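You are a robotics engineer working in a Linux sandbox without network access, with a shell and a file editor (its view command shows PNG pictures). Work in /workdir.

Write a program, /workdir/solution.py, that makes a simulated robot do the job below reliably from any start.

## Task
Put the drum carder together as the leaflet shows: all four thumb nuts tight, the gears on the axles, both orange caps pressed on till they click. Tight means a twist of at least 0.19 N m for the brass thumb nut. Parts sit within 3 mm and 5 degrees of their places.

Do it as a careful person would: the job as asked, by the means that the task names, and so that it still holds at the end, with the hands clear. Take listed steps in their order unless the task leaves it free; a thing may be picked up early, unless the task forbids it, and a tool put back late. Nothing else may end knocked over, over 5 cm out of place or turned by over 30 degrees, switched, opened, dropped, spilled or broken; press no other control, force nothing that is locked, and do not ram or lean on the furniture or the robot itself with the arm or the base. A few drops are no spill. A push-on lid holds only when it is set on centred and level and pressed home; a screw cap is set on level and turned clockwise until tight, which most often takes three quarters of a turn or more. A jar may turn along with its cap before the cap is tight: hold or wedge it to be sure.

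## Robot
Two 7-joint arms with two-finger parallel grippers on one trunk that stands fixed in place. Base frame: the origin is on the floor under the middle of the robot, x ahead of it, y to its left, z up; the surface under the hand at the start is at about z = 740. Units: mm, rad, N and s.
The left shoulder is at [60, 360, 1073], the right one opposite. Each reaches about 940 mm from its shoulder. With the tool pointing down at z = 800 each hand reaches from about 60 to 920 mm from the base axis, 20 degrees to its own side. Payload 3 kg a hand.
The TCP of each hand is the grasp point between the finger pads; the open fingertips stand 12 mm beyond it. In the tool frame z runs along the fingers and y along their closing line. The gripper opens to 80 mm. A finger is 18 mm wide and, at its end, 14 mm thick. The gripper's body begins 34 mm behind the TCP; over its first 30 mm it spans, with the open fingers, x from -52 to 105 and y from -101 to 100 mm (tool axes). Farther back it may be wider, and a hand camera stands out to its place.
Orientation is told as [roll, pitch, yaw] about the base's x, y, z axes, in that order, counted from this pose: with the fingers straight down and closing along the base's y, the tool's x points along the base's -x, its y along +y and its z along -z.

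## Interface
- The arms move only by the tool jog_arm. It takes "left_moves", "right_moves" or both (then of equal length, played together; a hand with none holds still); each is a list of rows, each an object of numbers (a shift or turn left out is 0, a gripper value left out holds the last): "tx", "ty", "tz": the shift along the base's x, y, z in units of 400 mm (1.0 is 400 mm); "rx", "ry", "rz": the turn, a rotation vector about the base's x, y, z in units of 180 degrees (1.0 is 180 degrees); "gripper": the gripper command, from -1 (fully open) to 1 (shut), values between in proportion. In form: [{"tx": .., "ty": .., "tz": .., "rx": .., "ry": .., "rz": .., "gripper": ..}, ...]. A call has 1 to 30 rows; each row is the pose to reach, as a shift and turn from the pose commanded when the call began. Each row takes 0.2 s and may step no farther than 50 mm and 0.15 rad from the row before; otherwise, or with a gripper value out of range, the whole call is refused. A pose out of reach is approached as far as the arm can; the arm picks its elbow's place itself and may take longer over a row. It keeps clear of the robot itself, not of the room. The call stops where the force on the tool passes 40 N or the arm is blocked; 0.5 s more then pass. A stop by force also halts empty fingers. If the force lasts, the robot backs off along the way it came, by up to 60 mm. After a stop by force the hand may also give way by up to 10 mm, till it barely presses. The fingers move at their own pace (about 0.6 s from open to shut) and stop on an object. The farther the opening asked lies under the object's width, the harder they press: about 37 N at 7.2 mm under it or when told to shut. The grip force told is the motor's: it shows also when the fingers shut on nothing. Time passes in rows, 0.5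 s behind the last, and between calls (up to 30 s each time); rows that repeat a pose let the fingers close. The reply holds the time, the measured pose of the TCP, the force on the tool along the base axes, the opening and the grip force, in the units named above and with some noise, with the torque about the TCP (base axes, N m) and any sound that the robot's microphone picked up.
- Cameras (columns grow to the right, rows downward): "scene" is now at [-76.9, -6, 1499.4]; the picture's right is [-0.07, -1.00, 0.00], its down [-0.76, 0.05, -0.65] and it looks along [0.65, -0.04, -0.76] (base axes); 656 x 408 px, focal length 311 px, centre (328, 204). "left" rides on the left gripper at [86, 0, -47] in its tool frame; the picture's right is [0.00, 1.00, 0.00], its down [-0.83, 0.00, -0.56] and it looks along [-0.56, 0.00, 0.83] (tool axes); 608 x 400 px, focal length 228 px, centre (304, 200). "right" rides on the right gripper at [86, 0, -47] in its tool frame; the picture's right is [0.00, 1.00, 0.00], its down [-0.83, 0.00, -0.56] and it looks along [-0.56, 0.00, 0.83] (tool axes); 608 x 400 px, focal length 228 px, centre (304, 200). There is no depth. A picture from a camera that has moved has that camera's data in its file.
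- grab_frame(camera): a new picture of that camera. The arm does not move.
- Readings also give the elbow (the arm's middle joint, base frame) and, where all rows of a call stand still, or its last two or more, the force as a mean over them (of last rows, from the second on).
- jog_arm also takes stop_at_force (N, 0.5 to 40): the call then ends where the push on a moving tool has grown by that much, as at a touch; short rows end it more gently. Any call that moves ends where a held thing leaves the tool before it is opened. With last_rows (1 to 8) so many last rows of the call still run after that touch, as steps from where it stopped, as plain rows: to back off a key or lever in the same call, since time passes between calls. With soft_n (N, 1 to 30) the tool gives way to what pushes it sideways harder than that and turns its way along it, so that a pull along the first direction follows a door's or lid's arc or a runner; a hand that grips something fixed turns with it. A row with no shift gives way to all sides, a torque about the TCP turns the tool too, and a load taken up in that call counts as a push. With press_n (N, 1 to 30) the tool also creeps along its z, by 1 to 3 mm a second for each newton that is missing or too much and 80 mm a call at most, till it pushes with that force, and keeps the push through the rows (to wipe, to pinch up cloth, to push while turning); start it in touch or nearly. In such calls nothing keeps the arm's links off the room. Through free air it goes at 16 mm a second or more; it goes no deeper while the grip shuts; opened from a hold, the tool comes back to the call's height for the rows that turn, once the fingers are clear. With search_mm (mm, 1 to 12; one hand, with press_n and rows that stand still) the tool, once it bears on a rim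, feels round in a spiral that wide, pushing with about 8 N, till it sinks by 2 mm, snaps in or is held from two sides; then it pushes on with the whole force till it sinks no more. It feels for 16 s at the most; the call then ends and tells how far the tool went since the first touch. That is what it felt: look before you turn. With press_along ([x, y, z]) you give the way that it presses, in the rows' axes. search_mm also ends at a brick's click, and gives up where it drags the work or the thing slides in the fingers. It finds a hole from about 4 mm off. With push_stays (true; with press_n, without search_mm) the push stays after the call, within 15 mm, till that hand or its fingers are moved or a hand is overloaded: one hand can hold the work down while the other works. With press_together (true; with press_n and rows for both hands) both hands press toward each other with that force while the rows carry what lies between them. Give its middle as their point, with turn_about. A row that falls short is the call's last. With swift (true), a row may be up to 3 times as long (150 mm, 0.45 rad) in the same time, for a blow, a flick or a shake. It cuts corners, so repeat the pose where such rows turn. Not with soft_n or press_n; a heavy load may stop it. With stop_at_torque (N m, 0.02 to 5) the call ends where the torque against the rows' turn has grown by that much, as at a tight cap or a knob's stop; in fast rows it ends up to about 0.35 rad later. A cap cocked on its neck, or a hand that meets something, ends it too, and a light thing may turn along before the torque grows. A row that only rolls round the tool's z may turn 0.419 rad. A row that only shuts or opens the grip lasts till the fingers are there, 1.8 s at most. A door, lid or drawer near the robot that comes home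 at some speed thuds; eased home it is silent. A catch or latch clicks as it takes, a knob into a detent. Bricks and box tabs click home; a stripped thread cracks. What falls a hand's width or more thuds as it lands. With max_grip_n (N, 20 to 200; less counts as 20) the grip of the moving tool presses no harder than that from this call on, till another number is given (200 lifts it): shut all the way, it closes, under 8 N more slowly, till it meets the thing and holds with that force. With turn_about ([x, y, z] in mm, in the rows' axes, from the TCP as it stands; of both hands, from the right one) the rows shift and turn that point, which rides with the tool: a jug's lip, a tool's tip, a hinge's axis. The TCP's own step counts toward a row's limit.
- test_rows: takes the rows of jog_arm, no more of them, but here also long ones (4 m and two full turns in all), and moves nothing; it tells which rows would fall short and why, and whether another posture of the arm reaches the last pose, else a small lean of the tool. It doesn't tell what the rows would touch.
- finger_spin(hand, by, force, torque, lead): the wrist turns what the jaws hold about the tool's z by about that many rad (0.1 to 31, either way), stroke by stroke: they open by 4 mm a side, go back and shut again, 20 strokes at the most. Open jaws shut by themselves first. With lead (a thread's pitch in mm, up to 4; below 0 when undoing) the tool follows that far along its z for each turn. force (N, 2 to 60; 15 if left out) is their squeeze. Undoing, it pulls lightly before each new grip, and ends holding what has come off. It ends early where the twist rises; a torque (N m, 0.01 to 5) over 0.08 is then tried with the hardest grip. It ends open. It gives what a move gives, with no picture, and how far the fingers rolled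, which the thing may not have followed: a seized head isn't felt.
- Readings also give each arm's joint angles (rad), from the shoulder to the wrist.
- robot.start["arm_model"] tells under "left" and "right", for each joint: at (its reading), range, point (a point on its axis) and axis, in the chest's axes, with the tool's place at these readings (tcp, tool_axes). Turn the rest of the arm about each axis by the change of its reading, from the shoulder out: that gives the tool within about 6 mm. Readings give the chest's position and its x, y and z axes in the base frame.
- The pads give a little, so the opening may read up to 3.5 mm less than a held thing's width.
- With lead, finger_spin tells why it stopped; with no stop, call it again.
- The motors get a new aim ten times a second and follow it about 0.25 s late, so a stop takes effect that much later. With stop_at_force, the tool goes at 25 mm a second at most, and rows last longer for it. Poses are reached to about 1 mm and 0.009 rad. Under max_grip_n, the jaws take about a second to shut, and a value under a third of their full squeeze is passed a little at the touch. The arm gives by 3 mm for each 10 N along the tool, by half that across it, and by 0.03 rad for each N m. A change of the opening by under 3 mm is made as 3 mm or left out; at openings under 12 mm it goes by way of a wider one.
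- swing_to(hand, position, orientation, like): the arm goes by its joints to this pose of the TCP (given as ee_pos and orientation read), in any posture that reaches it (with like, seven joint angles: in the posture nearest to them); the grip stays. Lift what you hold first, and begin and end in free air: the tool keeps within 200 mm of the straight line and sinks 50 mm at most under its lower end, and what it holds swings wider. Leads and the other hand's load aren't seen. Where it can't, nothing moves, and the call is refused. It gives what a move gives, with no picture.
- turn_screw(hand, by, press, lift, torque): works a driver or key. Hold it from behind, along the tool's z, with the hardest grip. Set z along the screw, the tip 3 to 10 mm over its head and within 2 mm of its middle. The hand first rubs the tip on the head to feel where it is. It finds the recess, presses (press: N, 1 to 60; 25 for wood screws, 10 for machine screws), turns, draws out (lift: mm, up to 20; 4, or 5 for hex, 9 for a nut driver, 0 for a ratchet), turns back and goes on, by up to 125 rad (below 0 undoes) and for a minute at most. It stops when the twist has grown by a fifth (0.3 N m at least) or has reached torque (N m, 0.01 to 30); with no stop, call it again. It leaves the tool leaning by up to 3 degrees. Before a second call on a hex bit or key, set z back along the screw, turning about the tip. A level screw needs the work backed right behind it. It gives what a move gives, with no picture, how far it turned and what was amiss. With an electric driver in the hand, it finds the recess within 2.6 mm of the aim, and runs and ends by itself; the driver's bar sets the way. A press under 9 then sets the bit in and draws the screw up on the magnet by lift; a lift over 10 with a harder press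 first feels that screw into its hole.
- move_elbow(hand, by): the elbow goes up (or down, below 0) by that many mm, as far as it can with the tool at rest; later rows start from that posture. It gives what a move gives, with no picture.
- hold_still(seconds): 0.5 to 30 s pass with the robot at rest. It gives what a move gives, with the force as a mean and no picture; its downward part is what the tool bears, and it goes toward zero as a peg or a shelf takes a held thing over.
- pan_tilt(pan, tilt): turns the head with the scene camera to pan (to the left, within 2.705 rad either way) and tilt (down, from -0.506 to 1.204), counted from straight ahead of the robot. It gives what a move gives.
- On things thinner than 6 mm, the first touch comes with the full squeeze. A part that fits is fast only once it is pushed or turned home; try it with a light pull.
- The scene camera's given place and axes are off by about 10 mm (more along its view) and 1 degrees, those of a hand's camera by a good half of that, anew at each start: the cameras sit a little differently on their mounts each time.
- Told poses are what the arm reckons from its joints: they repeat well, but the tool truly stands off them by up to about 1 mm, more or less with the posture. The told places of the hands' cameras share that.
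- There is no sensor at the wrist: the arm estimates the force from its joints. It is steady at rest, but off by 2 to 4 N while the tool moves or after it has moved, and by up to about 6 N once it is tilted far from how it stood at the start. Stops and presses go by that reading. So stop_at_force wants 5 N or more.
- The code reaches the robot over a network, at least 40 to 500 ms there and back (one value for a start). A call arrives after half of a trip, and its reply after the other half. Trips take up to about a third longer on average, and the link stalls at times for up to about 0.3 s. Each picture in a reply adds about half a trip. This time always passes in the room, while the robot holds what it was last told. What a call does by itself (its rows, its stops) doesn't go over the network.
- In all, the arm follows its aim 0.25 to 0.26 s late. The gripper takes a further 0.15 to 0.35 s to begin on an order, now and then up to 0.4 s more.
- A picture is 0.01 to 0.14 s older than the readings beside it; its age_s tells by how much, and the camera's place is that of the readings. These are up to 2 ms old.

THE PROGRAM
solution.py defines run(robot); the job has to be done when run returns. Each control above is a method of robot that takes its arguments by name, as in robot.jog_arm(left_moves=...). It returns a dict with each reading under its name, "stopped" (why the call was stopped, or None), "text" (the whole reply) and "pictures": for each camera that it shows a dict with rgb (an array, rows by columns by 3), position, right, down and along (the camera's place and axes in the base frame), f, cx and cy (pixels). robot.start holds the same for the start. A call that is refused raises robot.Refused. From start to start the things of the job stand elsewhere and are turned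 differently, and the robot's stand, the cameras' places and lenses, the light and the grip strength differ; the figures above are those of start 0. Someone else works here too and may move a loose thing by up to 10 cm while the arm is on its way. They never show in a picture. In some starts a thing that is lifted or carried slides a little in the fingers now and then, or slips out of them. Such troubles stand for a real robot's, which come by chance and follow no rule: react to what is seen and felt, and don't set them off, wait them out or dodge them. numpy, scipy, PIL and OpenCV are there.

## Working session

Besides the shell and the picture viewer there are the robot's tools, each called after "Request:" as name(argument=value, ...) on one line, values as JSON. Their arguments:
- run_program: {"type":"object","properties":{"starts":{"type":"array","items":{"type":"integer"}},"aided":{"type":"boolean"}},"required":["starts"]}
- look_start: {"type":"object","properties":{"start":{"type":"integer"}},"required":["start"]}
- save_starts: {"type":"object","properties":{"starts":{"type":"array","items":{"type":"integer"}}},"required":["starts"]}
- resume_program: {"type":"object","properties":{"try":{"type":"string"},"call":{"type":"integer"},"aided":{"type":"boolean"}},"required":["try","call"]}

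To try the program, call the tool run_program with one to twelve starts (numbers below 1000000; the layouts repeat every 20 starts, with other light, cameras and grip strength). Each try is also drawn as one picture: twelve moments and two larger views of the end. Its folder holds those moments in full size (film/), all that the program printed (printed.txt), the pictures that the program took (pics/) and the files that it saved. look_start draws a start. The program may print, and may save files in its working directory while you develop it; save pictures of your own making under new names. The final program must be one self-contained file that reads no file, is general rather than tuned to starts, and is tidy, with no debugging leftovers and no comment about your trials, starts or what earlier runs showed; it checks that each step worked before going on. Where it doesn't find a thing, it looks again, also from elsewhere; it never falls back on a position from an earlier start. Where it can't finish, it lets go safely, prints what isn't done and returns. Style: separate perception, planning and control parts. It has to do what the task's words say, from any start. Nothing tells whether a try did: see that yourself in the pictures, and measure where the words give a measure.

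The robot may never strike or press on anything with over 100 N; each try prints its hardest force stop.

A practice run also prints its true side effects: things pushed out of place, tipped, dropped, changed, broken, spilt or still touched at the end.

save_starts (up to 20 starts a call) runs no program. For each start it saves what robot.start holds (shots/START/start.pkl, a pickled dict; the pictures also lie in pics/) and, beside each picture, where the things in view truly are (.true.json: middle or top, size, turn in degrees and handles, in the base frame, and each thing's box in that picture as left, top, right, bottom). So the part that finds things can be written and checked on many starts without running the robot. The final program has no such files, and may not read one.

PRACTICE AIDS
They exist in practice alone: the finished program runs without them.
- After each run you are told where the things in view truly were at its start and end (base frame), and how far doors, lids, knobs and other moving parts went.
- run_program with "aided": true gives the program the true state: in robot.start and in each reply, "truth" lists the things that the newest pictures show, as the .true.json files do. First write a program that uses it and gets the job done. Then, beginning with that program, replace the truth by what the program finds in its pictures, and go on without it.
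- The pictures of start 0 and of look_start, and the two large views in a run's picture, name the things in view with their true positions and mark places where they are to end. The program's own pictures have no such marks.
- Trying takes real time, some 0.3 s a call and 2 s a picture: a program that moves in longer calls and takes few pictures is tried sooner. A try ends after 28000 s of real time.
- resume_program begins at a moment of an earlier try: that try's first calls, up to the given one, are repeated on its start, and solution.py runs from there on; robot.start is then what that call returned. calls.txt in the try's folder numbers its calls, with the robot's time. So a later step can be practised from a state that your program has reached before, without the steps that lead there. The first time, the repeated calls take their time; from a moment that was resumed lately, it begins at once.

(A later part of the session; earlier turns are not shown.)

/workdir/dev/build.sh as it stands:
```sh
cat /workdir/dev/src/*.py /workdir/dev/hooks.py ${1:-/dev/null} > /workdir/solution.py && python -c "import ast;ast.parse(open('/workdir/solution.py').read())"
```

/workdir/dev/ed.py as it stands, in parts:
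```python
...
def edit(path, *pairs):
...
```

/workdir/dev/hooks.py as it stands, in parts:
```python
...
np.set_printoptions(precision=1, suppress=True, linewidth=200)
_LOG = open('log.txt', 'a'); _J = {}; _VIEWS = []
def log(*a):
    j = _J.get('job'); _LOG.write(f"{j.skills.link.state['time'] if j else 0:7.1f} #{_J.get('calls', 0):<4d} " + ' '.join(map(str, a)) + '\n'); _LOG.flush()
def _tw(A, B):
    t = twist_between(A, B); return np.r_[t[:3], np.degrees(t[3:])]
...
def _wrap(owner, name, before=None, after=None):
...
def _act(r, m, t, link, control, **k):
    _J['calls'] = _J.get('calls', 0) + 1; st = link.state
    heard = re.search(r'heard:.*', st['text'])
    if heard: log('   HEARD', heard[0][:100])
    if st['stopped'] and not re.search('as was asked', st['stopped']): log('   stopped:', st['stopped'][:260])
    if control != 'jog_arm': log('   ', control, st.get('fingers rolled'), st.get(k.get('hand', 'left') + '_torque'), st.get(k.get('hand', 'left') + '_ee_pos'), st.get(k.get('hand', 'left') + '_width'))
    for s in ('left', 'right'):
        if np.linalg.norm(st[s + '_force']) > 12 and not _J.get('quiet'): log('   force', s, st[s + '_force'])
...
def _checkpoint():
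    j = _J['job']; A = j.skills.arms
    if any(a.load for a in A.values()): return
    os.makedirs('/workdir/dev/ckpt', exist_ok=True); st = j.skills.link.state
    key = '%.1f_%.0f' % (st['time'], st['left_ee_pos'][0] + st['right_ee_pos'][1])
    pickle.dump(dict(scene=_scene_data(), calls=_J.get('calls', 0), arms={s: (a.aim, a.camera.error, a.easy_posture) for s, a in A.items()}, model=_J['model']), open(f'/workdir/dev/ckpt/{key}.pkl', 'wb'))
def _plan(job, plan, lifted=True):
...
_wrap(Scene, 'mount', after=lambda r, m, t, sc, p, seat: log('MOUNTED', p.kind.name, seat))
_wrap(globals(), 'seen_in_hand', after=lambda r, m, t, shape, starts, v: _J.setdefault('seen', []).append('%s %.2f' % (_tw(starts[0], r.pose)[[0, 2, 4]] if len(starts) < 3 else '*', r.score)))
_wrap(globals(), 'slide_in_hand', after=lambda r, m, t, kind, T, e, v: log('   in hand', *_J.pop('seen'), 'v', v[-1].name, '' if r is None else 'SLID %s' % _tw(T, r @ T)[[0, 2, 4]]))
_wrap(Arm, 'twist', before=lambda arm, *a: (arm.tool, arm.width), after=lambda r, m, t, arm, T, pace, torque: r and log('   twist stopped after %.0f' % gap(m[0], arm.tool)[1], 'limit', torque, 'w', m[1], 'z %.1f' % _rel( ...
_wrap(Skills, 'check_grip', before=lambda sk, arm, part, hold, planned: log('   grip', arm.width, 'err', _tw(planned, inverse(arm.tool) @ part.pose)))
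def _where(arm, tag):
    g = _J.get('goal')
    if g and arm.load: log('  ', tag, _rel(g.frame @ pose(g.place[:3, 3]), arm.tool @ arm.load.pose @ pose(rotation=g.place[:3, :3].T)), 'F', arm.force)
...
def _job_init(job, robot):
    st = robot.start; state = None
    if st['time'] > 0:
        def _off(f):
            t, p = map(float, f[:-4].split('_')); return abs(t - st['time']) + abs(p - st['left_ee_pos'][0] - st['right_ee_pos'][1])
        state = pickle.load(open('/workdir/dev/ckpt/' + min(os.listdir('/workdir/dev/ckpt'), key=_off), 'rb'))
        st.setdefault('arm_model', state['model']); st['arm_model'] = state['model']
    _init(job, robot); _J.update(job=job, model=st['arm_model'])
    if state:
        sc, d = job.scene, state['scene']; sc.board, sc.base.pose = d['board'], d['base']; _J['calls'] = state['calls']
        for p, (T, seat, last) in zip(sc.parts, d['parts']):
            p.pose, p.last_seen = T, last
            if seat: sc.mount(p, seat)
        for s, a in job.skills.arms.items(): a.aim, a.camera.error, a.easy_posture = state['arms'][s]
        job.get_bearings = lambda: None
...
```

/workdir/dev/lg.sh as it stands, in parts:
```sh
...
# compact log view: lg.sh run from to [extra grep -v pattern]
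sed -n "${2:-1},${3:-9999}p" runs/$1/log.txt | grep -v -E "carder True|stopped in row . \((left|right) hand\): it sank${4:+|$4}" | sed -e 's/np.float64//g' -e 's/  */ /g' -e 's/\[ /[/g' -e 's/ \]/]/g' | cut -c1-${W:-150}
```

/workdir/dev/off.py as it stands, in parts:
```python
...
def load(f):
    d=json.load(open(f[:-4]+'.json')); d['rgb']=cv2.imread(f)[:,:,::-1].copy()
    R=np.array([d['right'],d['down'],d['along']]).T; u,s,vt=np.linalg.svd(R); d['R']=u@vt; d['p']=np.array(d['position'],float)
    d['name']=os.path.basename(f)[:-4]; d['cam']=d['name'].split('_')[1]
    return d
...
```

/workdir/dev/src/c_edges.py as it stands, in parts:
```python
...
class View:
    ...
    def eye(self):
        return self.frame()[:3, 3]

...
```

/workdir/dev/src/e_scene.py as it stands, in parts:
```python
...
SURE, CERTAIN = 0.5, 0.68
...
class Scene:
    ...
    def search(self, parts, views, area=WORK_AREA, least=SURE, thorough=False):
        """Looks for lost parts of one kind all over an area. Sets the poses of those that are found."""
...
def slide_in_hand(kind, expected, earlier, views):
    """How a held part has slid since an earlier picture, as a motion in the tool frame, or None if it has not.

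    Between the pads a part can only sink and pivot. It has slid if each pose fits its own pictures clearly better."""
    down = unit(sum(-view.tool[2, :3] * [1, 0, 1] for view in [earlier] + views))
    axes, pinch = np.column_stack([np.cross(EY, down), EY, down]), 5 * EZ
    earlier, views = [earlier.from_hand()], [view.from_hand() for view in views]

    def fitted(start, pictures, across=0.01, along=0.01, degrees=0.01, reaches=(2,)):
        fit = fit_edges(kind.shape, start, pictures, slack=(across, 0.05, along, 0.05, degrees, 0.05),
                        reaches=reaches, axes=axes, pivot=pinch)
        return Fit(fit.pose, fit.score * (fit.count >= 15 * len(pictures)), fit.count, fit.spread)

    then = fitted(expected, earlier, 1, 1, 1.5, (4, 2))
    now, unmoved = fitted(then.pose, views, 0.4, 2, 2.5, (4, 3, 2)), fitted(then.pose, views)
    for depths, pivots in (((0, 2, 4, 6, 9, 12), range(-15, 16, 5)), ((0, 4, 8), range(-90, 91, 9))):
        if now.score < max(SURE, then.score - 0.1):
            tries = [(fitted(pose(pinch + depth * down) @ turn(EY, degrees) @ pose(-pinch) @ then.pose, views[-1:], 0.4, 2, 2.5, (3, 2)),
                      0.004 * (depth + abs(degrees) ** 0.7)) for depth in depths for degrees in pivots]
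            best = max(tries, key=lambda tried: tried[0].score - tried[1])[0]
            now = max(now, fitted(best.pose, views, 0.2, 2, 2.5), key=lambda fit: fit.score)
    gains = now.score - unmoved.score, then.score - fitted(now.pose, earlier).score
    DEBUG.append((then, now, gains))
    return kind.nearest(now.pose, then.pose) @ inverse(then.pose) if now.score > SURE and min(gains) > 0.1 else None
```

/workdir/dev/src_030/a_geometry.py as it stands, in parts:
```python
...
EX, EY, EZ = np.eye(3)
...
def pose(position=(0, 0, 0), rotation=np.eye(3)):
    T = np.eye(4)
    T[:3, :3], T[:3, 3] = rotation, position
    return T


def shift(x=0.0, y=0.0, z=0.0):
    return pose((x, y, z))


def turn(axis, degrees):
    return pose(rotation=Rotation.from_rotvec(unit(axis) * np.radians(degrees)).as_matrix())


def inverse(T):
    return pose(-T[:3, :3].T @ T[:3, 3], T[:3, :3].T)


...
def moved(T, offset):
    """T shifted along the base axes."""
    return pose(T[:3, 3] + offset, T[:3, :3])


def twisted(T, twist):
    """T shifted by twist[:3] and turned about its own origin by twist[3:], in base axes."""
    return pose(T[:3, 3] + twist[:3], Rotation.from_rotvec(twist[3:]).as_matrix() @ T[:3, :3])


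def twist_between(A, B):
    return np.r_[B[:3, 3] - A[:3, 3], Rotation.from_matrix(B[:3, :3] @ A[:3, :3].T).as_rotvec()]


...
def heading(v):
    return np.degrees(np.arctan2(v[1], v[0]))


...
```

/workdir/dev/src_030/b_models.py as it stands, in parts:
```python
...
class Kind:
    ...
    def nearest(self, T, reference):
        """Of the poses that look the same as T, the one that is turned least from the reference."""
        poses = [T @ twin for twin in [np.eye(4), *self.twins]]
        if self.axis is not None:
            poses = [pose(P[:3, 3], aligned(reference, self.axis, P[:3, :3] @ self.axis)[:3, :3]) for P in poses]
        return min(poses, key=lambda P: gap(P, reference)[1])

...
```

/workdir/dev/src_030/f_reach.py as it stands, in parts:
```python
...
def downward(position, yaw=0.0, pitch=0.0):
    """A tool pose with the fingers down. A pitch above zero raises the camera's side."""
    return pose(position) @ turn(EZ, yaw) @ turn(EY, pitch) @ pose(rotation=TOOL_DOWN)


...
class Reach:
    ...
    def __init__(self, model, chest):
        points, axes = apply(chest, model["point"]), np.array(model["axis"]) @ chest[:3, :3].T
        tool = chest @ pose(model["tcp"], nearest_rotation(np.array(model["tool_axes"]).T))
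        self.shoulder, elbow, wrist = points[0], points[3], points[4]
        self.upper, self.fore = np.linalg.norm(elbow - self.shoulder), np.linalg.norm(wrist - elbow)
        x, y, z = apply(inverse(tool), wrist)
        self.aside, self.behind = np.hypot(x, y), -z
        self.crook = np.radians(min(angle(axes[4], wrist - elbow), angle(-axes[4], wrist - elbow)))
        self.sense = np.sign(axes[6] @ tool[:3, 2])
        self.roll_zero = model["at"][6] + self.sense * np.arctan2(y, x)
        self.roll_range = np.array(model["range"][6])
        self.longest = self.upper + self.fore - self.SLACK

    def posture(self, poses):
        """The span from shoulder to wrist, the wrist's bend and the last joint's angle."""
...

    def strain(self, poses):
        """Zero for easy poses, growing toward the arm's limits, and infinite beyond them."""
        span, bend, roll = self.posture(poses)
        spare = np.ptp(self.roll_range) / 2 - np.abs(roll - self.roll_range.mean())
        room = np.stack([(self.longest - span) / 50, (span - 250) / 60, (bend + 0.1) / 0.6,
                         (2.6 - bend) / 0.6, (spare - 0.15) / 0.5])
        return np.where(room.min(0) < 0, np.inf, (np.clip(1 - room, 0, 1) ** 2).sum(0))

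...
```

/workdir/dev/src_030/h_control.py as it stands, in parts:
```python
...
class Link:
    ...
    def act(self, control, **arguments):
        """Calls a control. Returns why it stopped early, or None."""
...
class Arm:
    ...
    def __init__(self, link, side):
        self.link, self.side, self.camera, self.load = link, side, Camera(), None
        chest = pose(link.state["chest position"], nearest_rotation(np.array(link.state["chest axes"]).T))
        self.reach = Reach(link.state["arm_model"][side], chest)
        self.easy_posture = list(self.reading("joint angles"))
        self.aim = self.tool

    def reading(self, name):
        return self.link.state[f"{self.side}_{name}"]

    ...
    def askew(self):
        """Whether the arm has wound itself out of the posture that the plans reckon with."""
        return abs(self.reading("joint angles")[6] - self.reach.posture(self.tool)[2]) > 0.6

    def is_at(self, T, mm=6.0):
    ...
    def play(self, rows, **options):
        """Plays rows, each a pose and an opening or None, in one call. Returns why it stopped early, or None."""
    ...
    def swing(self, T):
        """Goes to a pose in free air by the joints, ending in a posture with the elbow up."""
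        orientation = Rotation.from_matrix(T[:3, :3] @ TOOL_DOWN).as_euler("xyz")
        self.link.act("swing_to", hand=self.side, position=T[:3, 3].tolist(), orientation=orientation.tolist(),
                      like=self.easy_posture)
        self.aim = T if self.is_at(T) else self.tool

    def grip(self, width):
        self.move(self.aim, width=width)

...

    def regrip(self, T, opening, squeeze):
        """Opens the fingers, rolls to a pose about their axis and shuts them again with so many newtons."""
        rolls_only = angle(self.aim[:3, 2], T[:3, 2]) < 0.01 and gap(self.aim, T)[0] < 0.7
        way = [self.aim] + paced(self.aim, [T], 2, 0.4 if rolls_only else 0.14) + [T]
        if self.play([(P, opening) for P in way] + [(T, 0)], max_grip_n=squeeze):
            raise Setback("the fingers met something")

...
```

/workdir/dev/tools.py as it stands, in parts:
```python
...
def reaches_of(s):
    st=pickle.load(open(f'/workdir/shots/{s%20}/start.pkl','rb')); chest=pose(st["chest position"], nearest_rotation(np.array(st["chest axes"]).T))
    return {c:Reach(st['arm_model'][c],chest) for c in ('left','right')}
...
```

```bash
cd /workdir && grep -n "" runs/030_start205/log.txt | sed -n '/#772 /,/#1050 /p' | grep -v "carder True\|push \[\|follow\|it sank" | cut -c1-170 | sed -e 's/  */ /g' -e 's/np.float64//g' -e 's/^[0-9]*: //' | head -90; echo; grep -n "" runs/030_start204/log.txt | sed -n '/#1250 /,$p' | grep -v "carder True\|follow\|it sank" | cut -c1-200 | sed -e 's/  */ /g' -e 's/np.float64//g' -e 's/^[0-9]*: //' | head -50
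```

```text
1479.2 #772 trace 2 r0.92 [ 76.7 -33.6 93.2 -1.7 1. -0. ] v 190
1479.2 #772 MOUNTED thumb nut (76.0, -34.0, 93)
1479.2 #772 == crank gear
1479.2 #772 PLAN crank gear left pick [ 173 -201 56] y-93 l[30 11] o63 | put [ 17 -62 62] y-87 l[ 30 -11] short 0.0 bs 12 seat 
1506.5 #783 grip 42.1 err [ 0.2 -0.4 0.4 0.4 0.1 -0.1]
1513.5 #791 in hand [-0.5 0.3 -2.4] 0.72 [-0.2 0.1 -1.5] 0.75 [-0.3 0.1 -1.1] 0.71 v 196 
1518.5 #794 in hand [-0.5 0.3 -2.4] 0.72 [-0.2 0.1 -1.4] 0.74 [-0.2 0.1 -1.2] 0.71 v 197 
1518.5 #794 axle shift -0.8
1533.8 #803 lined up [ 0.6 -50.9 0.7 -0.1 -0. -0.2] F [-2.5 -2. -0.4]
1538.3 #804 letting go [ 0.4 -0.2 -0.4 -0.1 -0. -0.2] F [-2.2 0.3 1.6]
1554.3 #816 trace 2 r0.81 [ 17.5 -59.4 55.7 -0.6 -23. -0.3] v 202
1554.3 #816 MOUNTED crank gear (18.0, -59, 56.5)
1554.3 #816 == white gear
1554.3 #816 PLAN white gear right pick [ 71 -198 96] y180 l[0 0] o26 | put [-72 -59 93] y-180 l[ 0 -30] short 20.0 bs 12 seat 
1575.3 #827 grip 9.9 err [-0.3 -0.1 -0.6 0.1 0.2 0.2]
1582.4 #835 in hand [-0.1 0.4 0. ] 0.86 [ 1.1 -0.1 0.1] 0.85 [-1. 0.4 -0. ] 0.86 v 208 
1585.5 #838 in hand [-0.1 0.4 0. ] 0.86 [ 1.2 -0.2 -0. ] 0.91 [-1.2 0.5 -0. ] 0.86 v 209 
1585.5 #838 axle shift -0.3
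1589.7 #839 off by [341.4 115. ] left [-1.48, 0.69, 2.05, 2.31, -0.63, 1.26, -0.56] [682.63, 1.3, -2.79]
1590.6 #840 off by [354.8 114.5] left [-1.47, 0.69, 2.05, 2.31, -0.63, 1.26, -0.56] [682.53, 1.25, -2.79]
1594.0 #841 swing_to None [0.43, -0.15, -0.06] [648.4, -118.8, 989.2] 55.9
1597.5 #843 off by [12.7 0.2] left [0.2, 1.06, 0.86, 1.1, -0.76, 1.28, -2.49] [680.51, 1.12, -2.79]
1600.2 #846 off by [9.9 0.3] left [0.29, 0.98, 0.64, 1.17, -0.58, 1.16, -2.54] [666.92, 1.05, -2.78]
1601.7 #847 off by [25.1 0. ] left [0.29, 0.91, 0.66, 1.12, -0.54, 1.27, -2.56] [682.97, 1.24, -2.78]
1605.3 #849 off by [41.9 0.3] left [0.1, 1.12, 1.08, 1.15, -0.94, 1.36, -2.4] [666.92, 1.05, -2.78]
1606.9 #850 off by [10.4 0.3] left [0.25, 0.98, 0.7, 1.2, -0.62, 1.18, -2.51] [666.92, 1.05, -2.78]
1606.9 #850 !! SETBACK in go : the left hand fell short
1609.4 #852 off by [7.6 0. ] left [0.27, 0.93, 0.72, 1.1, -0.58, 1.3, -2.54] [682.37, 1.23, -2.78]
1612.5 #854 off by [518.6 171. ] left [-0.18, 0.78, 1.12, 1.55, -0.73, 1.27, -1.94] [332.09, 1.31, -0.12]
1616.8 #855 swing_to None [0.17, -0.19, -0.1] [360.0, 394.7, 1120.2] 80.0
1616.8 #855 placing ('[-72 -59 93] y180 l[ 0 -30]', (20.0), (-51.0, -59, 56.5))
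1621.3 #860 in hand [-0.1 0.4 0. ] 0.86 [ 1.1 -0.1 0.1] 0.83 [-1.1 0.5 -0. ] 0.86 v 212 
1624.3 #863 in hand [-0.1 0.4 0. ] 0.86 [ 1.2 -0.2 0.1] 0.92 [-1.2 0.6 -0. ] 0.86 v 213 
1624.3 #863 axle shift -0.5
1627.8 #864 off by [340.7 115. ] left [0.35, -0.28, 0.05, 2.35, 0.02, 1.07, -1.07] [682.72, 1.31, -2.79]
1628.7 #865 off by [356.1 115.1] left [0.35, -0.28, 0.05, 2.35, 0.02, 1.07, -1.07] [682.69, 1.25, -2.79]
1632.8 #866 swing_to None [0.25, -0.23, 0.0] [648.3, -120.5, 989.6] 55.9
1635.6 #868 stopped: stopped in row 2 (right hand): the arm was blocked; the commanded pose is now the measured one
1635.6 #868 !! SETBACK in go : stopped in row 2 (right hand): the arm was blocked; the commanded pose is now the measured one
1639.9 #871 stopped: stopped in row 5 (left hand): the arm was blocked (arm near the other arm); the commanded pose is now the measured one
1644.3 #872 swing_to None [0.33, -0.11, -0.12] [359.7, 395.2, 1120.5] 80.0
1644.3 #872 placing ('[-72 -59 93] y180 l[ 0 -30]', (20.0), (-51.0, -59, 56.5))
1648.8 #877 in hand [-0.1 0.4 0. ] 0.86 [ 1.1 -0.1 0. ] 0.83 [-1.1 0.5 -0. ] 0.86 v 215 
1652.0 #880 in hand [-0.1 0.4 0. ] 0.86 [ 1.3 -0.3 -0. ] 0.91 [-1.2 0.7 -0. ] 0.86 v 216 
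1652.0 #880 axle shift -0.4
1655.4 #881 off by [340.3 114.8] left [0.35, -0.28, 0.06, 2.35, 0.02, 1.07, -1.07] [682.61, 1.3, -2.78]
1656.3 #882 off by [355.6 114.9] left [0.35, -0.28, 0.06, 2.35, 0.02, 1.07, -1.07] [682.57, 1.25, -2.78]
1660.7 #883 swing_to None [0.4, -0.16, -0.21] [648.6, -120.9, 989.5] 55.9
1664.3 #885 off by [10.9 0.2] left [0.21, 1.06, 0.86, 1.09, -0.76, 1.28, -2.48] [680.53, 1.12, -2.78]
1668.5 #890 off by [48.5 0.4] left [0.31, 0.94, 0.58, 1.23, -0.52, 1.11, -2.55] [667.98, 0.98, -2.78]
1669.4 #891 off by [48.5 0.4] left [0.31, 0.94, 0.58, 1.23, -0.52, 1.11, -2.55] [667.98, 0.98, -2.78]
1669.4 #891 !! SETBACK in go : the left hand fell short
1671.9 #893 off by [8. 0.1] left [0.34, 0.88, 0.57, 1.16, -0.46, 1.22, -2.59] [675.78, 1.18, -2.78]
1675.1 #895 off by [519.8 171.2] left [-0.12, 0.71, 1.01, 1.56, -0.63, 1.22, -1.99] [332.09, 1.31, -0.12]
1679.0 #896 swing_to None [0.16, -0.2, -0.36] [359.3, 394.7, 1119.8] 80.0
1679.0 #896 placing ('[-72 -59 93] y180 l[ 0 -30]', (20.0), (-51.0, -59, 56.5))
1683.4 #901 in hand [-0.1 0.4 0. ] 0.86 [ 1.1 -0.2 0.2] 0.85 [-1.1 0.5 -0. ] 0.86 v 220 
1686.4 #904 in hand [-0.1 0.4 0. ] 0.86 [ 1.2 -0.2 0.1] 0.92 [-1.2 0.6 -0. ] 0.86 v 221 
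1686.4 #904 axle shift -0.3
1690.0 #905 off by [340.6 114.7] left [0.35, -0.28, 0.05, 2.35, 0.01, 1.07, -1.07] [682.93, 1.31, -2.79]
1690.9 #906 off by [356. 114.8] left [0.35, -0.28, 0.05, 2.35, 0.01, 1.07, -1.07] [682.86, 1.25, -2.79]
1694.6 #907 swing_to None [0.52, -0.28, -0.26] [648.2, -119.7, 989.7] 55.9
1698.2 #909 off by [11.4 0.1] left [0.19, 1.08, 0.88, 1.09, -0.79, 1.29, -2.48] [680.82, 1.12, -2.79]
1702.4 #914 off by [49.8 0.3] left [0.33, 0.94, 0.56, 1.22, -0.5, 1.12, -2.56] [668.07, 0.98, -2.78]
1703.2 #915 off by [49.9 0.3] left [0.33, 0.94, 0.56, 1.22, -0.5, 1.12, -2.56] [668.07, 0.98, -2.78]
1703.2 #915 !! SETBACK in go : the left hand fell short
1709.1 #919 off by [519.1 170.8] left [-0.08, 0.67, 0.93, 1.57, -0.57, 1.19, -2.02] [332.09, 1.31, -0.12]
1712.5 #920 swing_to None [0.31, -0.33, -0.22] [359.4, 394.9, 1119.5] 80.0
1712.5 #920 placing ('[ 71 -198 94] y180 l[0 0]', (0.0), None)
1717.2 #925 in hand [-0.1 0.4 0. ] 0.86 [-1. 2. -0.1] 0.89 [ 0.9 -1.5 -0. ] 0.86 v 225 
1722.7 #929 in hand [-0.1 0.4 0. ] 0.86 [-0.2 1.4 -0.1] 0.88 [ 0.1 -1. -0. ] 0.86 v 226 
1726.3 #932 lined up [ 0.1 0.2 11.7 -0. 0.3 0.2] F [-1.1 1.1 -2.8]
1728.2 #933 letting go [-0.1 0.3 -0.7 -0. 0.1 0.2] F [-0.4 2. -2.1]
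1735.1 #941 == white gear
1735.1 #941 PLAN white gear left pick [ 70 -198 94] y0 l[0 0] o26 | put [-72 -59 93] y0 l[ 0 -30] short 20.0 bs 12 seat 
1753.0 #951 grip 9.9 err [ 0.6 -0.1 -0.1 -0.1 0.1 0.1]
1759.9 #959 in hand [-0.3 0.8 0. ] 0.90 [-0.7 1.3 0.5] 0.92 [ 0.4 -0.4 -0. ] 0.90 v 235 
1763.0 #962 in hand [-0.3 0.8 0. ] 0.90 [-0.4 0.8 -0. ] 0.92 [-0. 0.2 0. ] 0.90 v 236 
1763.0 #962 axle shift -0.9
1778.2 #971 lined up [ -0.2 -51.4 0. -0.1 -0.2 0. ] F [-1.7 -1.6 0.9]
1781.2 #972 letting go [ 0.2 -19.8 0. -0. -0.2 0.1] F [-0.6 -0.9 -1.2]
1797.2 #984 trace 2 r0.83 [-52.9 -78.7 57. 0.1 -30.2 0. ] v 241
1797.2 #984 == white gear
1797.2 #984 PLAN white gear left pick [-33 -82 114] y-1 l[0 0] o26 | put [-51 -59 93] y0 l[0 0] short 0.0 bs None seat HOME
1801.6 #988 trace 1 r0.77 [-52.5 -78.7 57. 0.1 -30.2 -0.4] v 243
1803.1 #990 trace 1 r0.83 [-52.3 -78.6 56.7 -0.2 -30.2 -0.3] v 244
1807.7 #992 grip 9.9 err [-0.1 -0.3 -0.2 0. 0.3 0.3]
1810.4 #994 letting go [-0.8 -0.6 0.1 -0.2 0. -0.1] F [-2.7 -2.8 0. ]
1816.8 #1002 trace 2 r0.79 [-52.6 -59.4 57.6 -0.3 -30.2 -0.1] v 248
1816.8 #1002 MOUNTED white gear (-51.0, -59, 56.5)

2372.3 #1250 !! SETBACK in travel : the left hand has no safe way
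2372.3 #1250 placing ('[ 18 -93 63] y-90 l[30 0]', (0.0), (18.0, -85.5, 56.5))
2375.9 #1254 in hand [-0.9 1.4 1.8] 0.84 [-0.9 1.4 1.8] 0.93 [-0.1 0. 0.1] 0.85 v 325 
2377.9 #1256 in hand [-0.9 1.4 1.8] 0.84 [-1. 1.5 1.7] 0.88 [ 0. -0. 0.2] 0.84 v 326 
2377.9 #1256 axle shift -0.7
2392.5 #1261 off by [23.6 0.3] right [-0.46, 1.46, 1.48, 1.63, -1.45, 1.47, -1.63] [583.39, 0.76, -2.26]
2393.3 #1262 off by [23.6 0.3] right [-0.46, 1.46, 1.48, 1.63, -1.45, 1.47, -1.63] [583.39, 0.76, -2.26]
2393.3 #1262 !! SETBACK in go : the right hand fell short
2400.2 #1266 stopped: stopped in row 7 (right hand): the arm was blocked (forearm on something outside); the commanded pose is now the measured one
2404.4 #1267 swing_to None [0.15, -0.02, 0.09] [359.5, -395.5, 1120.2] 79.9
2404.4 #1267 placing ('[ 18 -93 63] y-90 l[30 0]', (0.0), (18.0, -85.5, 56.5))
2407.3 #1271 in hand [-0.9 1.4 1.8] 0.84 [-0.9 1.4 2. ] 0.93 [-0.1 0. -0. ] 0.85 v 330 
2409.0 #1273 in hand [-0.9 1.4 1.8] 0.84 [-0.9 1.4 1.7] 0.88 [-0.1 0. 0.2] 0.84 v 331 
2409.0 #1273 axle shift -0.9
2419.7 #1278 off by [32. 0.4] right [-0.46, 1.44, 1.48, 1.63, -1.45, 1.48, -1.62] [583.49, 0.76, -2.26]
2420.5 #1279 off by [32.2 0.4] right [-0.46, 1.44, 1.48, 1.63, -1.45, 1.48, -1.62] [583.49, 0.76, -2.26]
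2420.5 #1279 !! SETBACK in go : the right hand fell short
2427.1 #1283 stopped: stopped in row 7 (right hand): the arm was blocked (forearm on something outside); the commanded pose is now the measured one
2431.3 #1284 swing_to None [-0.01, -0.06, 0.07] [360.2, -395.5, 1120.5] 79.9
2431.3 #1284 placing ('[ 21 -93 62] y-98 l[31 27]', (0.0), (18.0, -85.5, 56.5))
2435.1 #1288 off by [56.2 0.5] left [1.66, 0.77, -0.86, 1.86, 2.86, -0.57, 0.75] [431.47, 0.73, -2.0]
2435.9 #1289 off by [73.1 0.1] left [1.67, 0.75, -0.86, 1.87, 2.84, -0.58, 0.75] [403.88, 0.74, -2.17]
2436.7 #1290 off by [88.6 1.1] left [1.68, 0.73, -0.87, 1.88, 2.84, -0.57, 0.75] [433.72, 0.82, -2.14]
2436.7 #1290 !! SETBACK in act : swing_to was refused: it found no way there; nothing moved
2436.7 #1290 placing None
2436.7 #1290 placing None
2436.7 #1290 placing None
2436.7 #1290 placing None
2436.7 #1290 !! SETBACK in carry_out : the axle cap can't be put down
2446.4 #1292 letting go [-11.2 -29.4 -49. 0.7 29.3 -0.2] F [5.1 0.1 2.1]
2451.1 #1296 off by [75.1 0.5] left [1.77, 0.74, -0.89, 1.92, 2.85, -0.58, 0.8] [391.41, 0.75, -2.14]
2453.6 #1297 off by [301.3 148.3] left [1.98, 0.33, -1.24, 2.23, 2.86, -0.57, 1.58] [332.3, 1.31, -0.12]
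2458.2 #1298 swing_to None [0.15, 0.43, 0.07] [359.6, 395.4, 1119.8] 79.7
2458.2 #1298 END
```

```bash
cd /workdir && for r in 204 205 207 217; do echo == $r; grep -E "off by|blocked|swing_to|SETBACK|refused" runs/030_start$r/log.txt | grep -v "no way is found" | cut -c1-190 | sed -e 's/  */ /g' -e 's/np.float64//g' | awk '!s[$3 $4 $5 $6 $7 $8]++' | head -36; done
```

```text
== 204
 248.7 #149 !! SETBACK in move : the feed chute slipped out of the fingers
 249.8 #150 off by [121.3 0.1] right [1.7, 1.0, -0.8, 1.39, 0.78, 0.93, -1.13] [646.65, 0.99, -0.74]
 373.4 #233 !! SETBACK in travel : the left hand has no safe way
 1847.2 #1002 stopped: stopped in row 9 (right hand): the arm was blocked (forearm on something outside); the commanded pose is now the measured one
 1952.4 #1036 stopped: stopped in row 12 (right hand): the arm was blocked (forearm on something outside); the commanded pose is now the measured one
 1955.9 #1037 swing_to None [-0.14, 0.01, 0.18] [360.0, -395.1, 1119.9] 79.9
 1955.9 #1037 !! SETBACK in put_on : the white gear does not go on
 2160.4 #1108 !! SETBACK in go : stopped in row 9 (left hand): the force on the tool changed by as much as was asked; the commanded pose now lies on the row's line, as far along as the tool 
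 2194.3 #1124 off by [4. 0.6] left [0.36, 0.26, -0.22, 2.31, 0.13, 0.58, -1.08] [438.59, 0.58, -1.01]
 2201.5 #1130 off by [4.2 0.7] left [0.4, 0.16, -0.21, 2.42, 0.05, 0.56, -0.95] [406.59, 0.57, -0.92]
 2203.1 #1132 off by [4.1 0.6] left [0.3, 0.34, -0.21, 2.15, 0.1, 0.66, -1.08] [481.01, 0.66, -1.02]
 2207.4 #1136 off by [4.3 0.6] left [0.35, 0.38, -0.2, 2.28, 0.15, 0.49, -1.08] [445.01, 0.5, -0.98]
 2208.4 #1137 off by [4.1 0.6] left [0.35, 0.38, -0.2, 2.28, 0.15, 0.49, -1.08] [445.01, 0.5, -0.98]
 2333.8 #1227 off by [8.7 0.1] right [1.22, 0.55, -0.41, 1.97, -0.26, 0.55, -1.7] [527.91, 0.63, -1.6]
 2392.5 #1261 off by [23.6 0.3] right [-0.46, 1.46, 1.48, 1.63, -1.45, 1.47, -1.63] [583.39, 0.76, -2.26]
 2393.3 #1262 !! SETBACK in go : the right hand fell short
 2400.2 #1266 stopped: stopped in row 7 (right hand): the arm was blocked (forearm on something outside); the commanded pose is now the measured one
 2404.4 #1267 swing_to None [0.15, -0.02, 0.09] [359.5, -395.5, 1120.2] 79.9
 2419.7 #1278 off by [32. 0.4] right [-0.46, 1.44, 1.48, 1.63, -1.45, 1.48, -1.62] [583.49, 0.76, -2.26]
 2420.5 #1279 off by [32.2 0.4] right [-0.46, 1.44, 1.48, 1.63, -1.45, 1.48, -1.62] [583.49, 0.76, -2.26]
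 2431.3 #1284 swing_to None [-0.01, -0.06, 0.07] [360.2, -395.5, 1120.5] 79.9
 2435.1 #1288 off by [56.2 0.5] left [1.66, 0.77, -0.86, 1.86, 2.86, -0.57, 0.75] [431.47, 0.73, -2.0]
 2435.9 #1289 off by [73.1 0.1] left [1.67, 0.75, -0.86, 1.87, 2.84, -0.58, 0.75] [403.88, 0.74, -2.17]
 2436.7 #1290 off by [88.6 1.1] left [1.68, 0.73, -0.87, 1.88, 2.84, -0.57, 0.75] [433.72, 0.82, -2.14]
 2436.7 #1290 !! SETBACK in act : swing_to was refused: it found no way there; nothing moved
 2436.7 #1290 !! SETBACK in carry_out : the axle cap can't be put down
 2451.1 #1296 off by [75.1 0.5] left [1.77, 0.74, -0.89, 1.92, 2.85, -0.58, 0.8] [391.41, 0.75, -2.14]
 2453.6 #1297 off by [301.3 148.3] left [1.98, 0.33, -1.24, 2.23, 2.86, -0.57, 1.58] [332.3, 1.31, -0.12]
 2458.2 #1298 swing_to None [0.15, 0.43, 0.07] [359.6, 395.4, 1119.8] 79.7
== 205
 275.9 #168 off by [17.6 0.4] left [0.91, 0.88, 0.3, 1.39, -0.31, 0.92, -2.16] [657.03, 0.93, -2.3]
 276.8 #169 off by [155. 0.1] left [0.91, 0.88, 0.3, 1.39, -0.31, 0.92, -2.16] [654.91, 1.16, -2.32]
 277.6 #170 off by [156. 0.4] left [0.91, 0.88, 0.3, 1.39, -0.31, 0.92, -2.16] [667.83, 1.2, -2.3]
 277.6 #170 !! SETBACK in act : swing_to was refused: it found no way there; nothing moved
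 280.6 #171 off by [ 13.8 135.9] left [0.68, 0.98, 0.64, 1.36, -0.65, 0.99, -1.22] [645.45, 0.83, 0.9]
 281.4 #172 off by [155.6 0.2] left [0.68, 0.98, 0.64, 1.36, -0.65, 0.99, -1.23] [654.93, 1.15, -1.54]
 282.3 #173 off by [156.2 136.1] left [0.68, 0.98, 0.64, 1.36, -0.65, 0.99, -1.23] [655.05, 1.1, 0.88]
 284.5 #174 off by [155.6 0. ] left [0.68, 0.98, 0.64, 1.36, -0.65, 0.99, -1.23] [654.88, 1.15, -1.54]
 302.8 #186 !! SETBACK in travel : the right hand has no safe way
 421.8 #266 off by [4.6 0.5] right [0.3, 0.52, 0.3, 1.9, -0.36, 0.92, -0.45] [543.55, 0.89, -0.6]
 423.1 #267 off by [4.8 0.4] right [0.3, 0.48, 0.32, 1.87, -0.34, 0.99, -0.46] [549.82, 0.96, -0.6]
 424.6 #269 off by [5.1 0.5] right [0.32, 0.38, 0.35, 1.98, -0.31, 0.98, -0.42] [524.77, 0.96, -0.54]
 426.2 #271 off by [4.8 0.5] right [0.28, 0.53, 0.3, 1.74, -0.34, 1.06, -0.53] [579.59, 1.03, -0.66]
 441.6 #273 off by [4.4 0.5] right [0.27, 0.44, 0.32, 1.69, -0.29, 1.2, -0.57] [591.58, 1.18, -0.67]
 444.5 #274 off by [4.9 0.4] right [-0.11, -0.84, -0.0, 2.68, -0.0, 1.31, -0.12] [331.95, 1.31, -0.12]
 487.6 #306 off by [4.8 0.3] right [0.52, 0.7, 0.26, 1.77, -0.68, 0.66, -1.59] [568.98, 0.59, -1.83]
 489.1 #308 off by [5.2 0.3] right [0.57, 0.94, 0.27, 1.34, -0.62, 0.84, -1.7] [650.52, 0.78, -1.88]
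 490.9 #310 off by [4.9 0.5] right [0.53, 0.82, 0.26, 1.59, -0.66, 0.71, -1.64] [606.4, 0.65, -1.86]
 494.1 #312 off by [4.4 0.5] right [0.54, 0.92, 0.23, 1.52, -0.69, 0.67, -1.63] [618.03, 0.6, -1.86]
 1589.7 #839 off by [341.4 115. ] left [-1.48, 0.69, 2.05, 2.31, -0.63, 1.26, -0.56] [682.63, 1.3, -2.79]
 1590.6 #840 off by [354.8 114.5] left [-1.47, 0.69, 2.05, 2.31, -0.63, 1.26, -0.56] [682.53, 1.25, -2.79]
 1594.0 #841 swing_to None [0.43, -0.15, -0.06] [648.4, -118.8, 989.2] 55.9
 1597.5 #843 off by [12.7 0.2] left [0.2, 1.06, 0.86, 1.1, -0.76, 1.28, -2.49] [680.51, 1.12, -2.79]
 1600.2 #846 off by [9.9 0.3] left [0.29, 0.98, 0.64, 1.17, -0.58, 1.16, -2.54] [666.92, 1.05, -2.78]
 1601.7 #847 off by [25.1 0. ] left [0.29, 0.91, 0.66, 1.12, -0.54, 1.27, -2.56] [682.97, 1.24, -2.78]
 1605.3 #849 off by [41.9 0.3] left [0.1, 1.12, 1.08, 1.15, -0.94, 1.36, -2.4] [666.92, 1.05, -2.78]
 1606.9 #850 off by [10.4 0.3] left [0.25, 0.98, 0.7, 1.2, -0.62, 1.18, -2.51] [666.92, 1.05, -2.78]
 1606.9 #850 !! SETBACK in go : the left hand fell short
 1609.4 #852 off by [7.6 0. ] left [0.27, 0.93, 0.72, 1.1, -0.58, 1.3, -2.54] [682.37, 1.23, -2.78]
 1612.5 #854 off by [518.6 171. ] left [-0.18, 0.78, 1.12, 1.55, -0.73, 1.27, -1.94] [332.09, 1.31, -0.12]
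 1616.8 #855 swing_to None [0.17, -0.19, -0.1] [360.0, 394.7, 1120.2] 80.0
 1627.8 #864 off by [340.7 115. ] left [0.35, -0.28, 0.05, 2.35, 0.02, 1.07, -1.07] [682.72, 1.31, -2.79]
 1628.7 #865 off by [356.1 115.1] left [0.35, -0.28, 0.05, 2.35, 0.02, 1.07, -1.07] [682.69, 1.25, -2.79]
 1632.8 #866 swing_to None [0.25, -0.23, 0.0] [648.3, -120.5, 989.6] 55.9
 1635.6 #868 stopped: stopped in row 2 (right hand): the arm was blocked; the commanded pose is now the measured one
 1635.6 #868 !! SETBACK in go : stopped in row 2 (right hand): the arm was blocked; the commanded pose is now the measured one
== 207
 274.6 #171 off by [6.4 0.6] left [1.05, 0.94, 0.07, 1.25, -0.15, 0.9, 0.86] [667.39, 0.9, 0.82]
 275.5 #172 off by [154.4 0.3] left [1.05, 0.94, 0.07, 1.26, -0.15, 0.9, 0.86] [674.32, 1.16, 0.81]
 276.3 #173 off by [154.7 0.3] left [1.05, 0.94, 0.07, 1.26, -0.15, 0.9, 0.86] [676.64, 1.16, 0.81]
 276.3 #173 !! SETBACK in act : swing_to was refused: it found no way there; nothing moved
 572.4 #373 swing_to None [-0.05, 0.13, 0.19] [360.0, 395.2, 1120.2] 80.0
 962.0 #541 !! SETBACK in travel : the right hand has no safe way
== 217
 377.3 #246 !! SETBACK in travel : the right hand has no safe way
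 607.9 #404 off by [53.5 0.2] left [2.85, -1.5, -1.55, 1.35, -1.51, 1.6, -2.4] [650.4, 1.02, -2.87]
 608.7 #405 off by [62.9 0.2] left [2.86, -1.41, -1.6, 1.34, -1.41, 1.57, -2.41] [648.16, 1.14, -2.94]
 609.5 #406 off by [81.6 0.1] left [2.86, -1.43, -1.58, 1.34, -1.43, 1.59, -2.4] [660.88, 1.18, -2.87]
 609.5 #406 !! SETBACK in act : swing_to was refused: it found no way there; nothing moved
 612.3 #409 off by [53. 0.] left [2.86, -1.48, -1.58, 1.35, -1.48, 1.58, -2.4] [650.4, 1.02, -2.87]
 613.3 #410 off by [51.3 0.5] left [2.86, -1.38, -1.62, 1.33, -1.37, 1.57, -2.41] [648.48, 1.15, -2.94]
 614.8 #411 off by [74.9 0.5] left [2.86, -1.4, -1.59, 1.33, -1.4, 1.59, -2.41] [660.88, 1.18, -2.87]
 617.2 #414 off by [51. 0.3] left [2.86, -1.46, -1.6, 1.35, -1.46, 1.57, -2.4] [650.4, 1.02, -2.87]
 618.0 #415 off by [62.2 0.1] left [2.86, -1.41, -1.61, 1.35, -1.41, 1.57, -2.4] [648.24, 1.15, -2.93]
 618.8 #416 off by [80.4 0.4] left [2.86, -1.43, -1.58, 1.34, -1.44, 1.6, -2.4] [660.88, 1.18, -2.87]
 621.1 #419 off by [50.9 0.3] left [2.86, -1.48, -1.58, 1.34, -1.47, 1.58, -2.4] [650.4, 1.02, -2.87]
 621.9 #420 off by [63.5 0.2] left [2.86, -1.41, -1.61, 1.34, -1.4, 1.57, -2.41] [649.16, 1.15, -2.94]
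 622.6 #421 off by [81.5 0.4] left [2.86, -1.43, -1.58, 1.34, -1.43, 1.59, -2.4] [660.88, 1.18, -2.87]
 653.5 #444 swing_to None [0.07, -0.06, 0.14] [359.8, 395.3, 1120.2] 80.1
```

```bash
cd /workdir && python - <<'EOF'
import sys; sys.path.insert(0,'dev')
from ed import edit
edit('src/e_scene.py',
("    gains = now.score", None),
'''    gain, loss = now.score - unmoved.score, then.score - fitted(now.pose, earlier).score
    slid = now.score > SURE and gain > 0.1 and gain + loss > 0.25
    return kind.nearest(now.pose, then.pose) @ inverse(then.pose) if slid else None
''',
"    axes, pinch = np.column_stack([np.cross(EY, down), EY, down]), 5 * EZ\n",
"    axes, pinch, sway = np.column_stack([np.cross(EY, down), EY, down]), 5 * EZ, min(2.5, kind.shape.radius / 12)\n",
"fitted(then.pose, views, 0.4, 2, 2.5, (4, 3, 2))", "fitted(then.pose, views, 0.4, 2, sway, (4, 3, 2))",
("            tries = [(fitted(pose(pinch", "    gain, loss"),
'''            slides = {(depth, degrees): pose(pinch + depth * down) @ turn(EY, degrees) @ pose(-pinch)
                      for depth in depths for degrees in pivots}
            fits = {size: fitted(slide @ then.pose, views[-1:], 0.4, 2, sway, (3, 2)) for size, slide in slides.items()}
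            best = max(fits, key=lambda size: fits[size].score - 0.004 * size[0] - 0.012 * abs(size[1]) ** 0.7 / sway)
            now = max(now, fitted(fits[best].pose, views, 0.2, 2, sway), key=lambda fit: fit.score)
''')
edit('src/f_reach.py',
"        self.shoulder, elbow, wrist = points[0], points[3], points[4]\n",
"        self.hinges, self.angles, self.tool = list(zip(points, axes)), np.array(model[\"at\"]), tool\n        self.shoulder, elbow, wrist = points[0], points[3], points[4]\n",
"    def strain(self, poses):",
'''    def joints(self, T):
        """The joint angles for a tool pose, with the upper arm not twisted."""
        def miss(free):
            arm = np.eye(4)
            for (point, axis), change in zip(self.hinges, np.degrees(np.insert(free, 2, 0) - self.angles)):
                arm = arm @ pose(point) @ turn(axis, change) @ pose(-point)
            return twist_between(arm @ self.tool, T) * [1, 1, 1, 200, 200, 200]

        bearing = np.sign(self.hinges[0][1][2]) * np.radians(heading(T[:3, 3] - self.shoulder))
        return np.insert(least_squares(miss, [bearing, 0.4, 1.8, 0, *self.posture(T)[1:]]).x, 2, 0)

    def strain(self, poses):''')
edit('src/h_control.py',
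"        self.easy_posture = list(self.reading(\"joint angles\"))\n", "",
"        return abs(self.reading(\"joint angles\")[6] - self.reach.posture(self.tool)[2]) > 0.6\n",
"        angles = self.reading(\"joint angles\")\n        return max(abs(angles[2]), abs(angles[6] - self.reach.posture(self.tool)[2])) > 0.6\n",
"like=self.easy_posture)", "like=self.reach.joints(T).tolist())",
"    def grip(self, width):",
'''    def raise_elbow(self):
        self.link.act("move_elbow", hand=self.side, by=300)

    def grip(self, width):''',
"    def regrip(self, T, opening, squeeze):",
'''    def wriggle(self, direction, force):
        """Creeps along a level direction in a widening spiral, holding the load's weight, till the push has grown."""
        aside, shares = np.cross(EZ, direction), np.linspace(0, 1, 29)[1:]
        spiral = 2.2 * np.sqrt(shares) * np.exp(5.5j * np.pi * np.sqrt(shares))
        self.play([(moved(self.aim, z.real * aside + z.imag * EZ + 1.5 * share * direction), None)
                   for z, share in zip(spiral, shares)], stop_at_force=force)

    def regrip(self, T, opening, squeeze):''')
edit('hooks.py',
"(a.aim, a.camera.error, a.easy_posture)", "(a.aim, a.camera.error, None)",
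"a.aim, a.camera.error, a.easy_posture = state", "a.aim, a.camera.error, _ = state",
"    heard = re.search(r'heard:.*', st['text'])\n",
"    if (st['time'] > _J.get('t0', 0) + 2900 or time.time() > _T0 + 6300) and not _J.get('abort'): _J['abort'] = 1; raise TimeoutError('dev guard')\n    heard = re.search(r'heard:.*', st['text'])\n",
"_LOG = open(", "_T0 = time.time(); _LOG = open(",
"st.get(k.get('hand', 'left') + '_torque'), st.get(k.get('hand', 'left') + '_ee_pos'), st.get(k.get('hand', 'left') + '_width'))",
"k.get('hand'), st.get(k.get('hand', 'left') + '_ee_pos'), np.round(st[k.get('hand', 'left') + '_joint angles'], 2).tolist(), np.round(k.get('like', []), 2).tolist())",
("_wrap(globals(), 'seen_in_hand'", "_wrap(Arm, 'twist'"),
'''_wrap(globals(), 'slide_in_hand', after=lambda r, m, t, kind, T, e, v: r is not None and log('   SLID', _tw(shift(z=5), r @ shift(z=5))[[0, 2, 4]], 'v', e.name, v[-1].name))
_wrap(Arm, 'wriggle', before=lambda arm, *a: _where(arm, 'CAUGHT'), after=lambda r, m, t, arm, *a: _where(arm, 'wriggled'))
''')
EOF
cat > /tmp/f1.py <<'EOF'
exec(open('dev/tools.py').read())
import time
R=reaches_of(4)
for side,T in [('right',downward((360,-395,1120))),('left',downward((360,395,1120))),('right',downward((720,-100,990),162)),('left',downward((560,0,990),162,-30)),('left',downward((560,0,990),-108,30)),('left',downward((380,60,990),-15))]:
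    t=time.time(); print(side,R[side].joints(T),np.round(R[side].posture(T),2),time.time()-t)
st=pickle.load(open('shots/4/start.pkl','rb')); print(np.array(st['arm_model']['left']['range']).T)
EOF
python /tmp/f1.py; for c in "204 233" "205 186" "207 541" "217 246" "204 1250"; do set -- $c; grep -B7 "#$2 .*no safe" runs/030_start$1/log.txt | grep -E "PLAN|follow|grip" | cut -c1-150 | tail -3; done
```

```text
right [-0.12 -0.83  0.    2.66 -0.    1.31 -0.12] [332.26   1.31  -0.12] 0.013609647750854492
left [-0.12 -0.83  0.    2.66  0.    1.31 -0.12] [332.3    1.31  -0.12] 0.012659311294555664
right [ 0.38  0.57  0.    1.46 -0.    1.11 -2.45] [633.7    1.11  -2.45] 0.008021116256713867
left [ 0.58  0.63  0.    1.33  0.13  1.69 -2.9 ] [653.49   1.69  -2.88] 0.009476900100708008
left [ 0.76  0.41  0.    1.71 -0.49  1.29 -0.92] [583.82   1.29  -0.97] 0.011036157608032227
left [ 0.75 -0.21  0.    2.54 -0.    0.82  0.49] [372.1    0.82   0.49] 0.014877080917358398
[[-2.86 -1.73 -2.86  0.1  -2.86 -0.58 -3.65]
 [ 2.86  1.73  2.86  3.04  2.86  3.12  2.08]]
  364.4 #226     follow [ 2.  -1.   0.7  0.   0.1 -0.5] r0.84 v 74
  365.9 #228     follow [ 0.  -0.2 -0.   0.1  0.2  0.1] r0.83 v 75
  370.8 #230     grip 40.1 err [-0.1  0.1  0.1  0.  -0.1 -0.3]
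  293.3 #179     follow [ 0.5 -0.3 -0.   0.1  0.2 -0.2] r0.79 v 58
  294.9 #181     follow [-0.   0.  -0.1  0.2  0.5  0. ] r0.80 v 59
  300.1 #183     grip 40.2 err [ 0.3 -0.1 -0.4 -0.1  0.1  0.1]
  953.4 #534     follow [-0.2 -0.2  0.  -0.   0.   0. ] r0.91 v 144
  955.0 #536     follow [ 0.   0.   0.1 -0.   0.   0. ] r0.91 v 145
  959.4 #538     grip 24.8 err [-0.1  0.6 -0.4 -0.  -0.3 -0. ]
  368.6 #239     follow [-0.8  0.5 -0.7 -0.  -0.   0.4] r0.81 v 79
  370.1 #241     follow [-0.2  0.2  0.1 -0.  -0.   0.1] r0.80 v 80
  374.8 #243     grip 40.2 err [ 0.  -0.7 -0.8  0.1  0.1  0.1]
 2363.7 #1243    follow [1.  0.6 0.8 0.2 0.5 0.3] r0.94 v 321
 2365.2 #1245    follow [-0.2 -0.2 -0.1  0.   0.   0.5] r0.88 v 322
 2369.6 #1247    grip 16.1 err [-0.   0.1 -0.9  0.2  0.3 -0. ]
```

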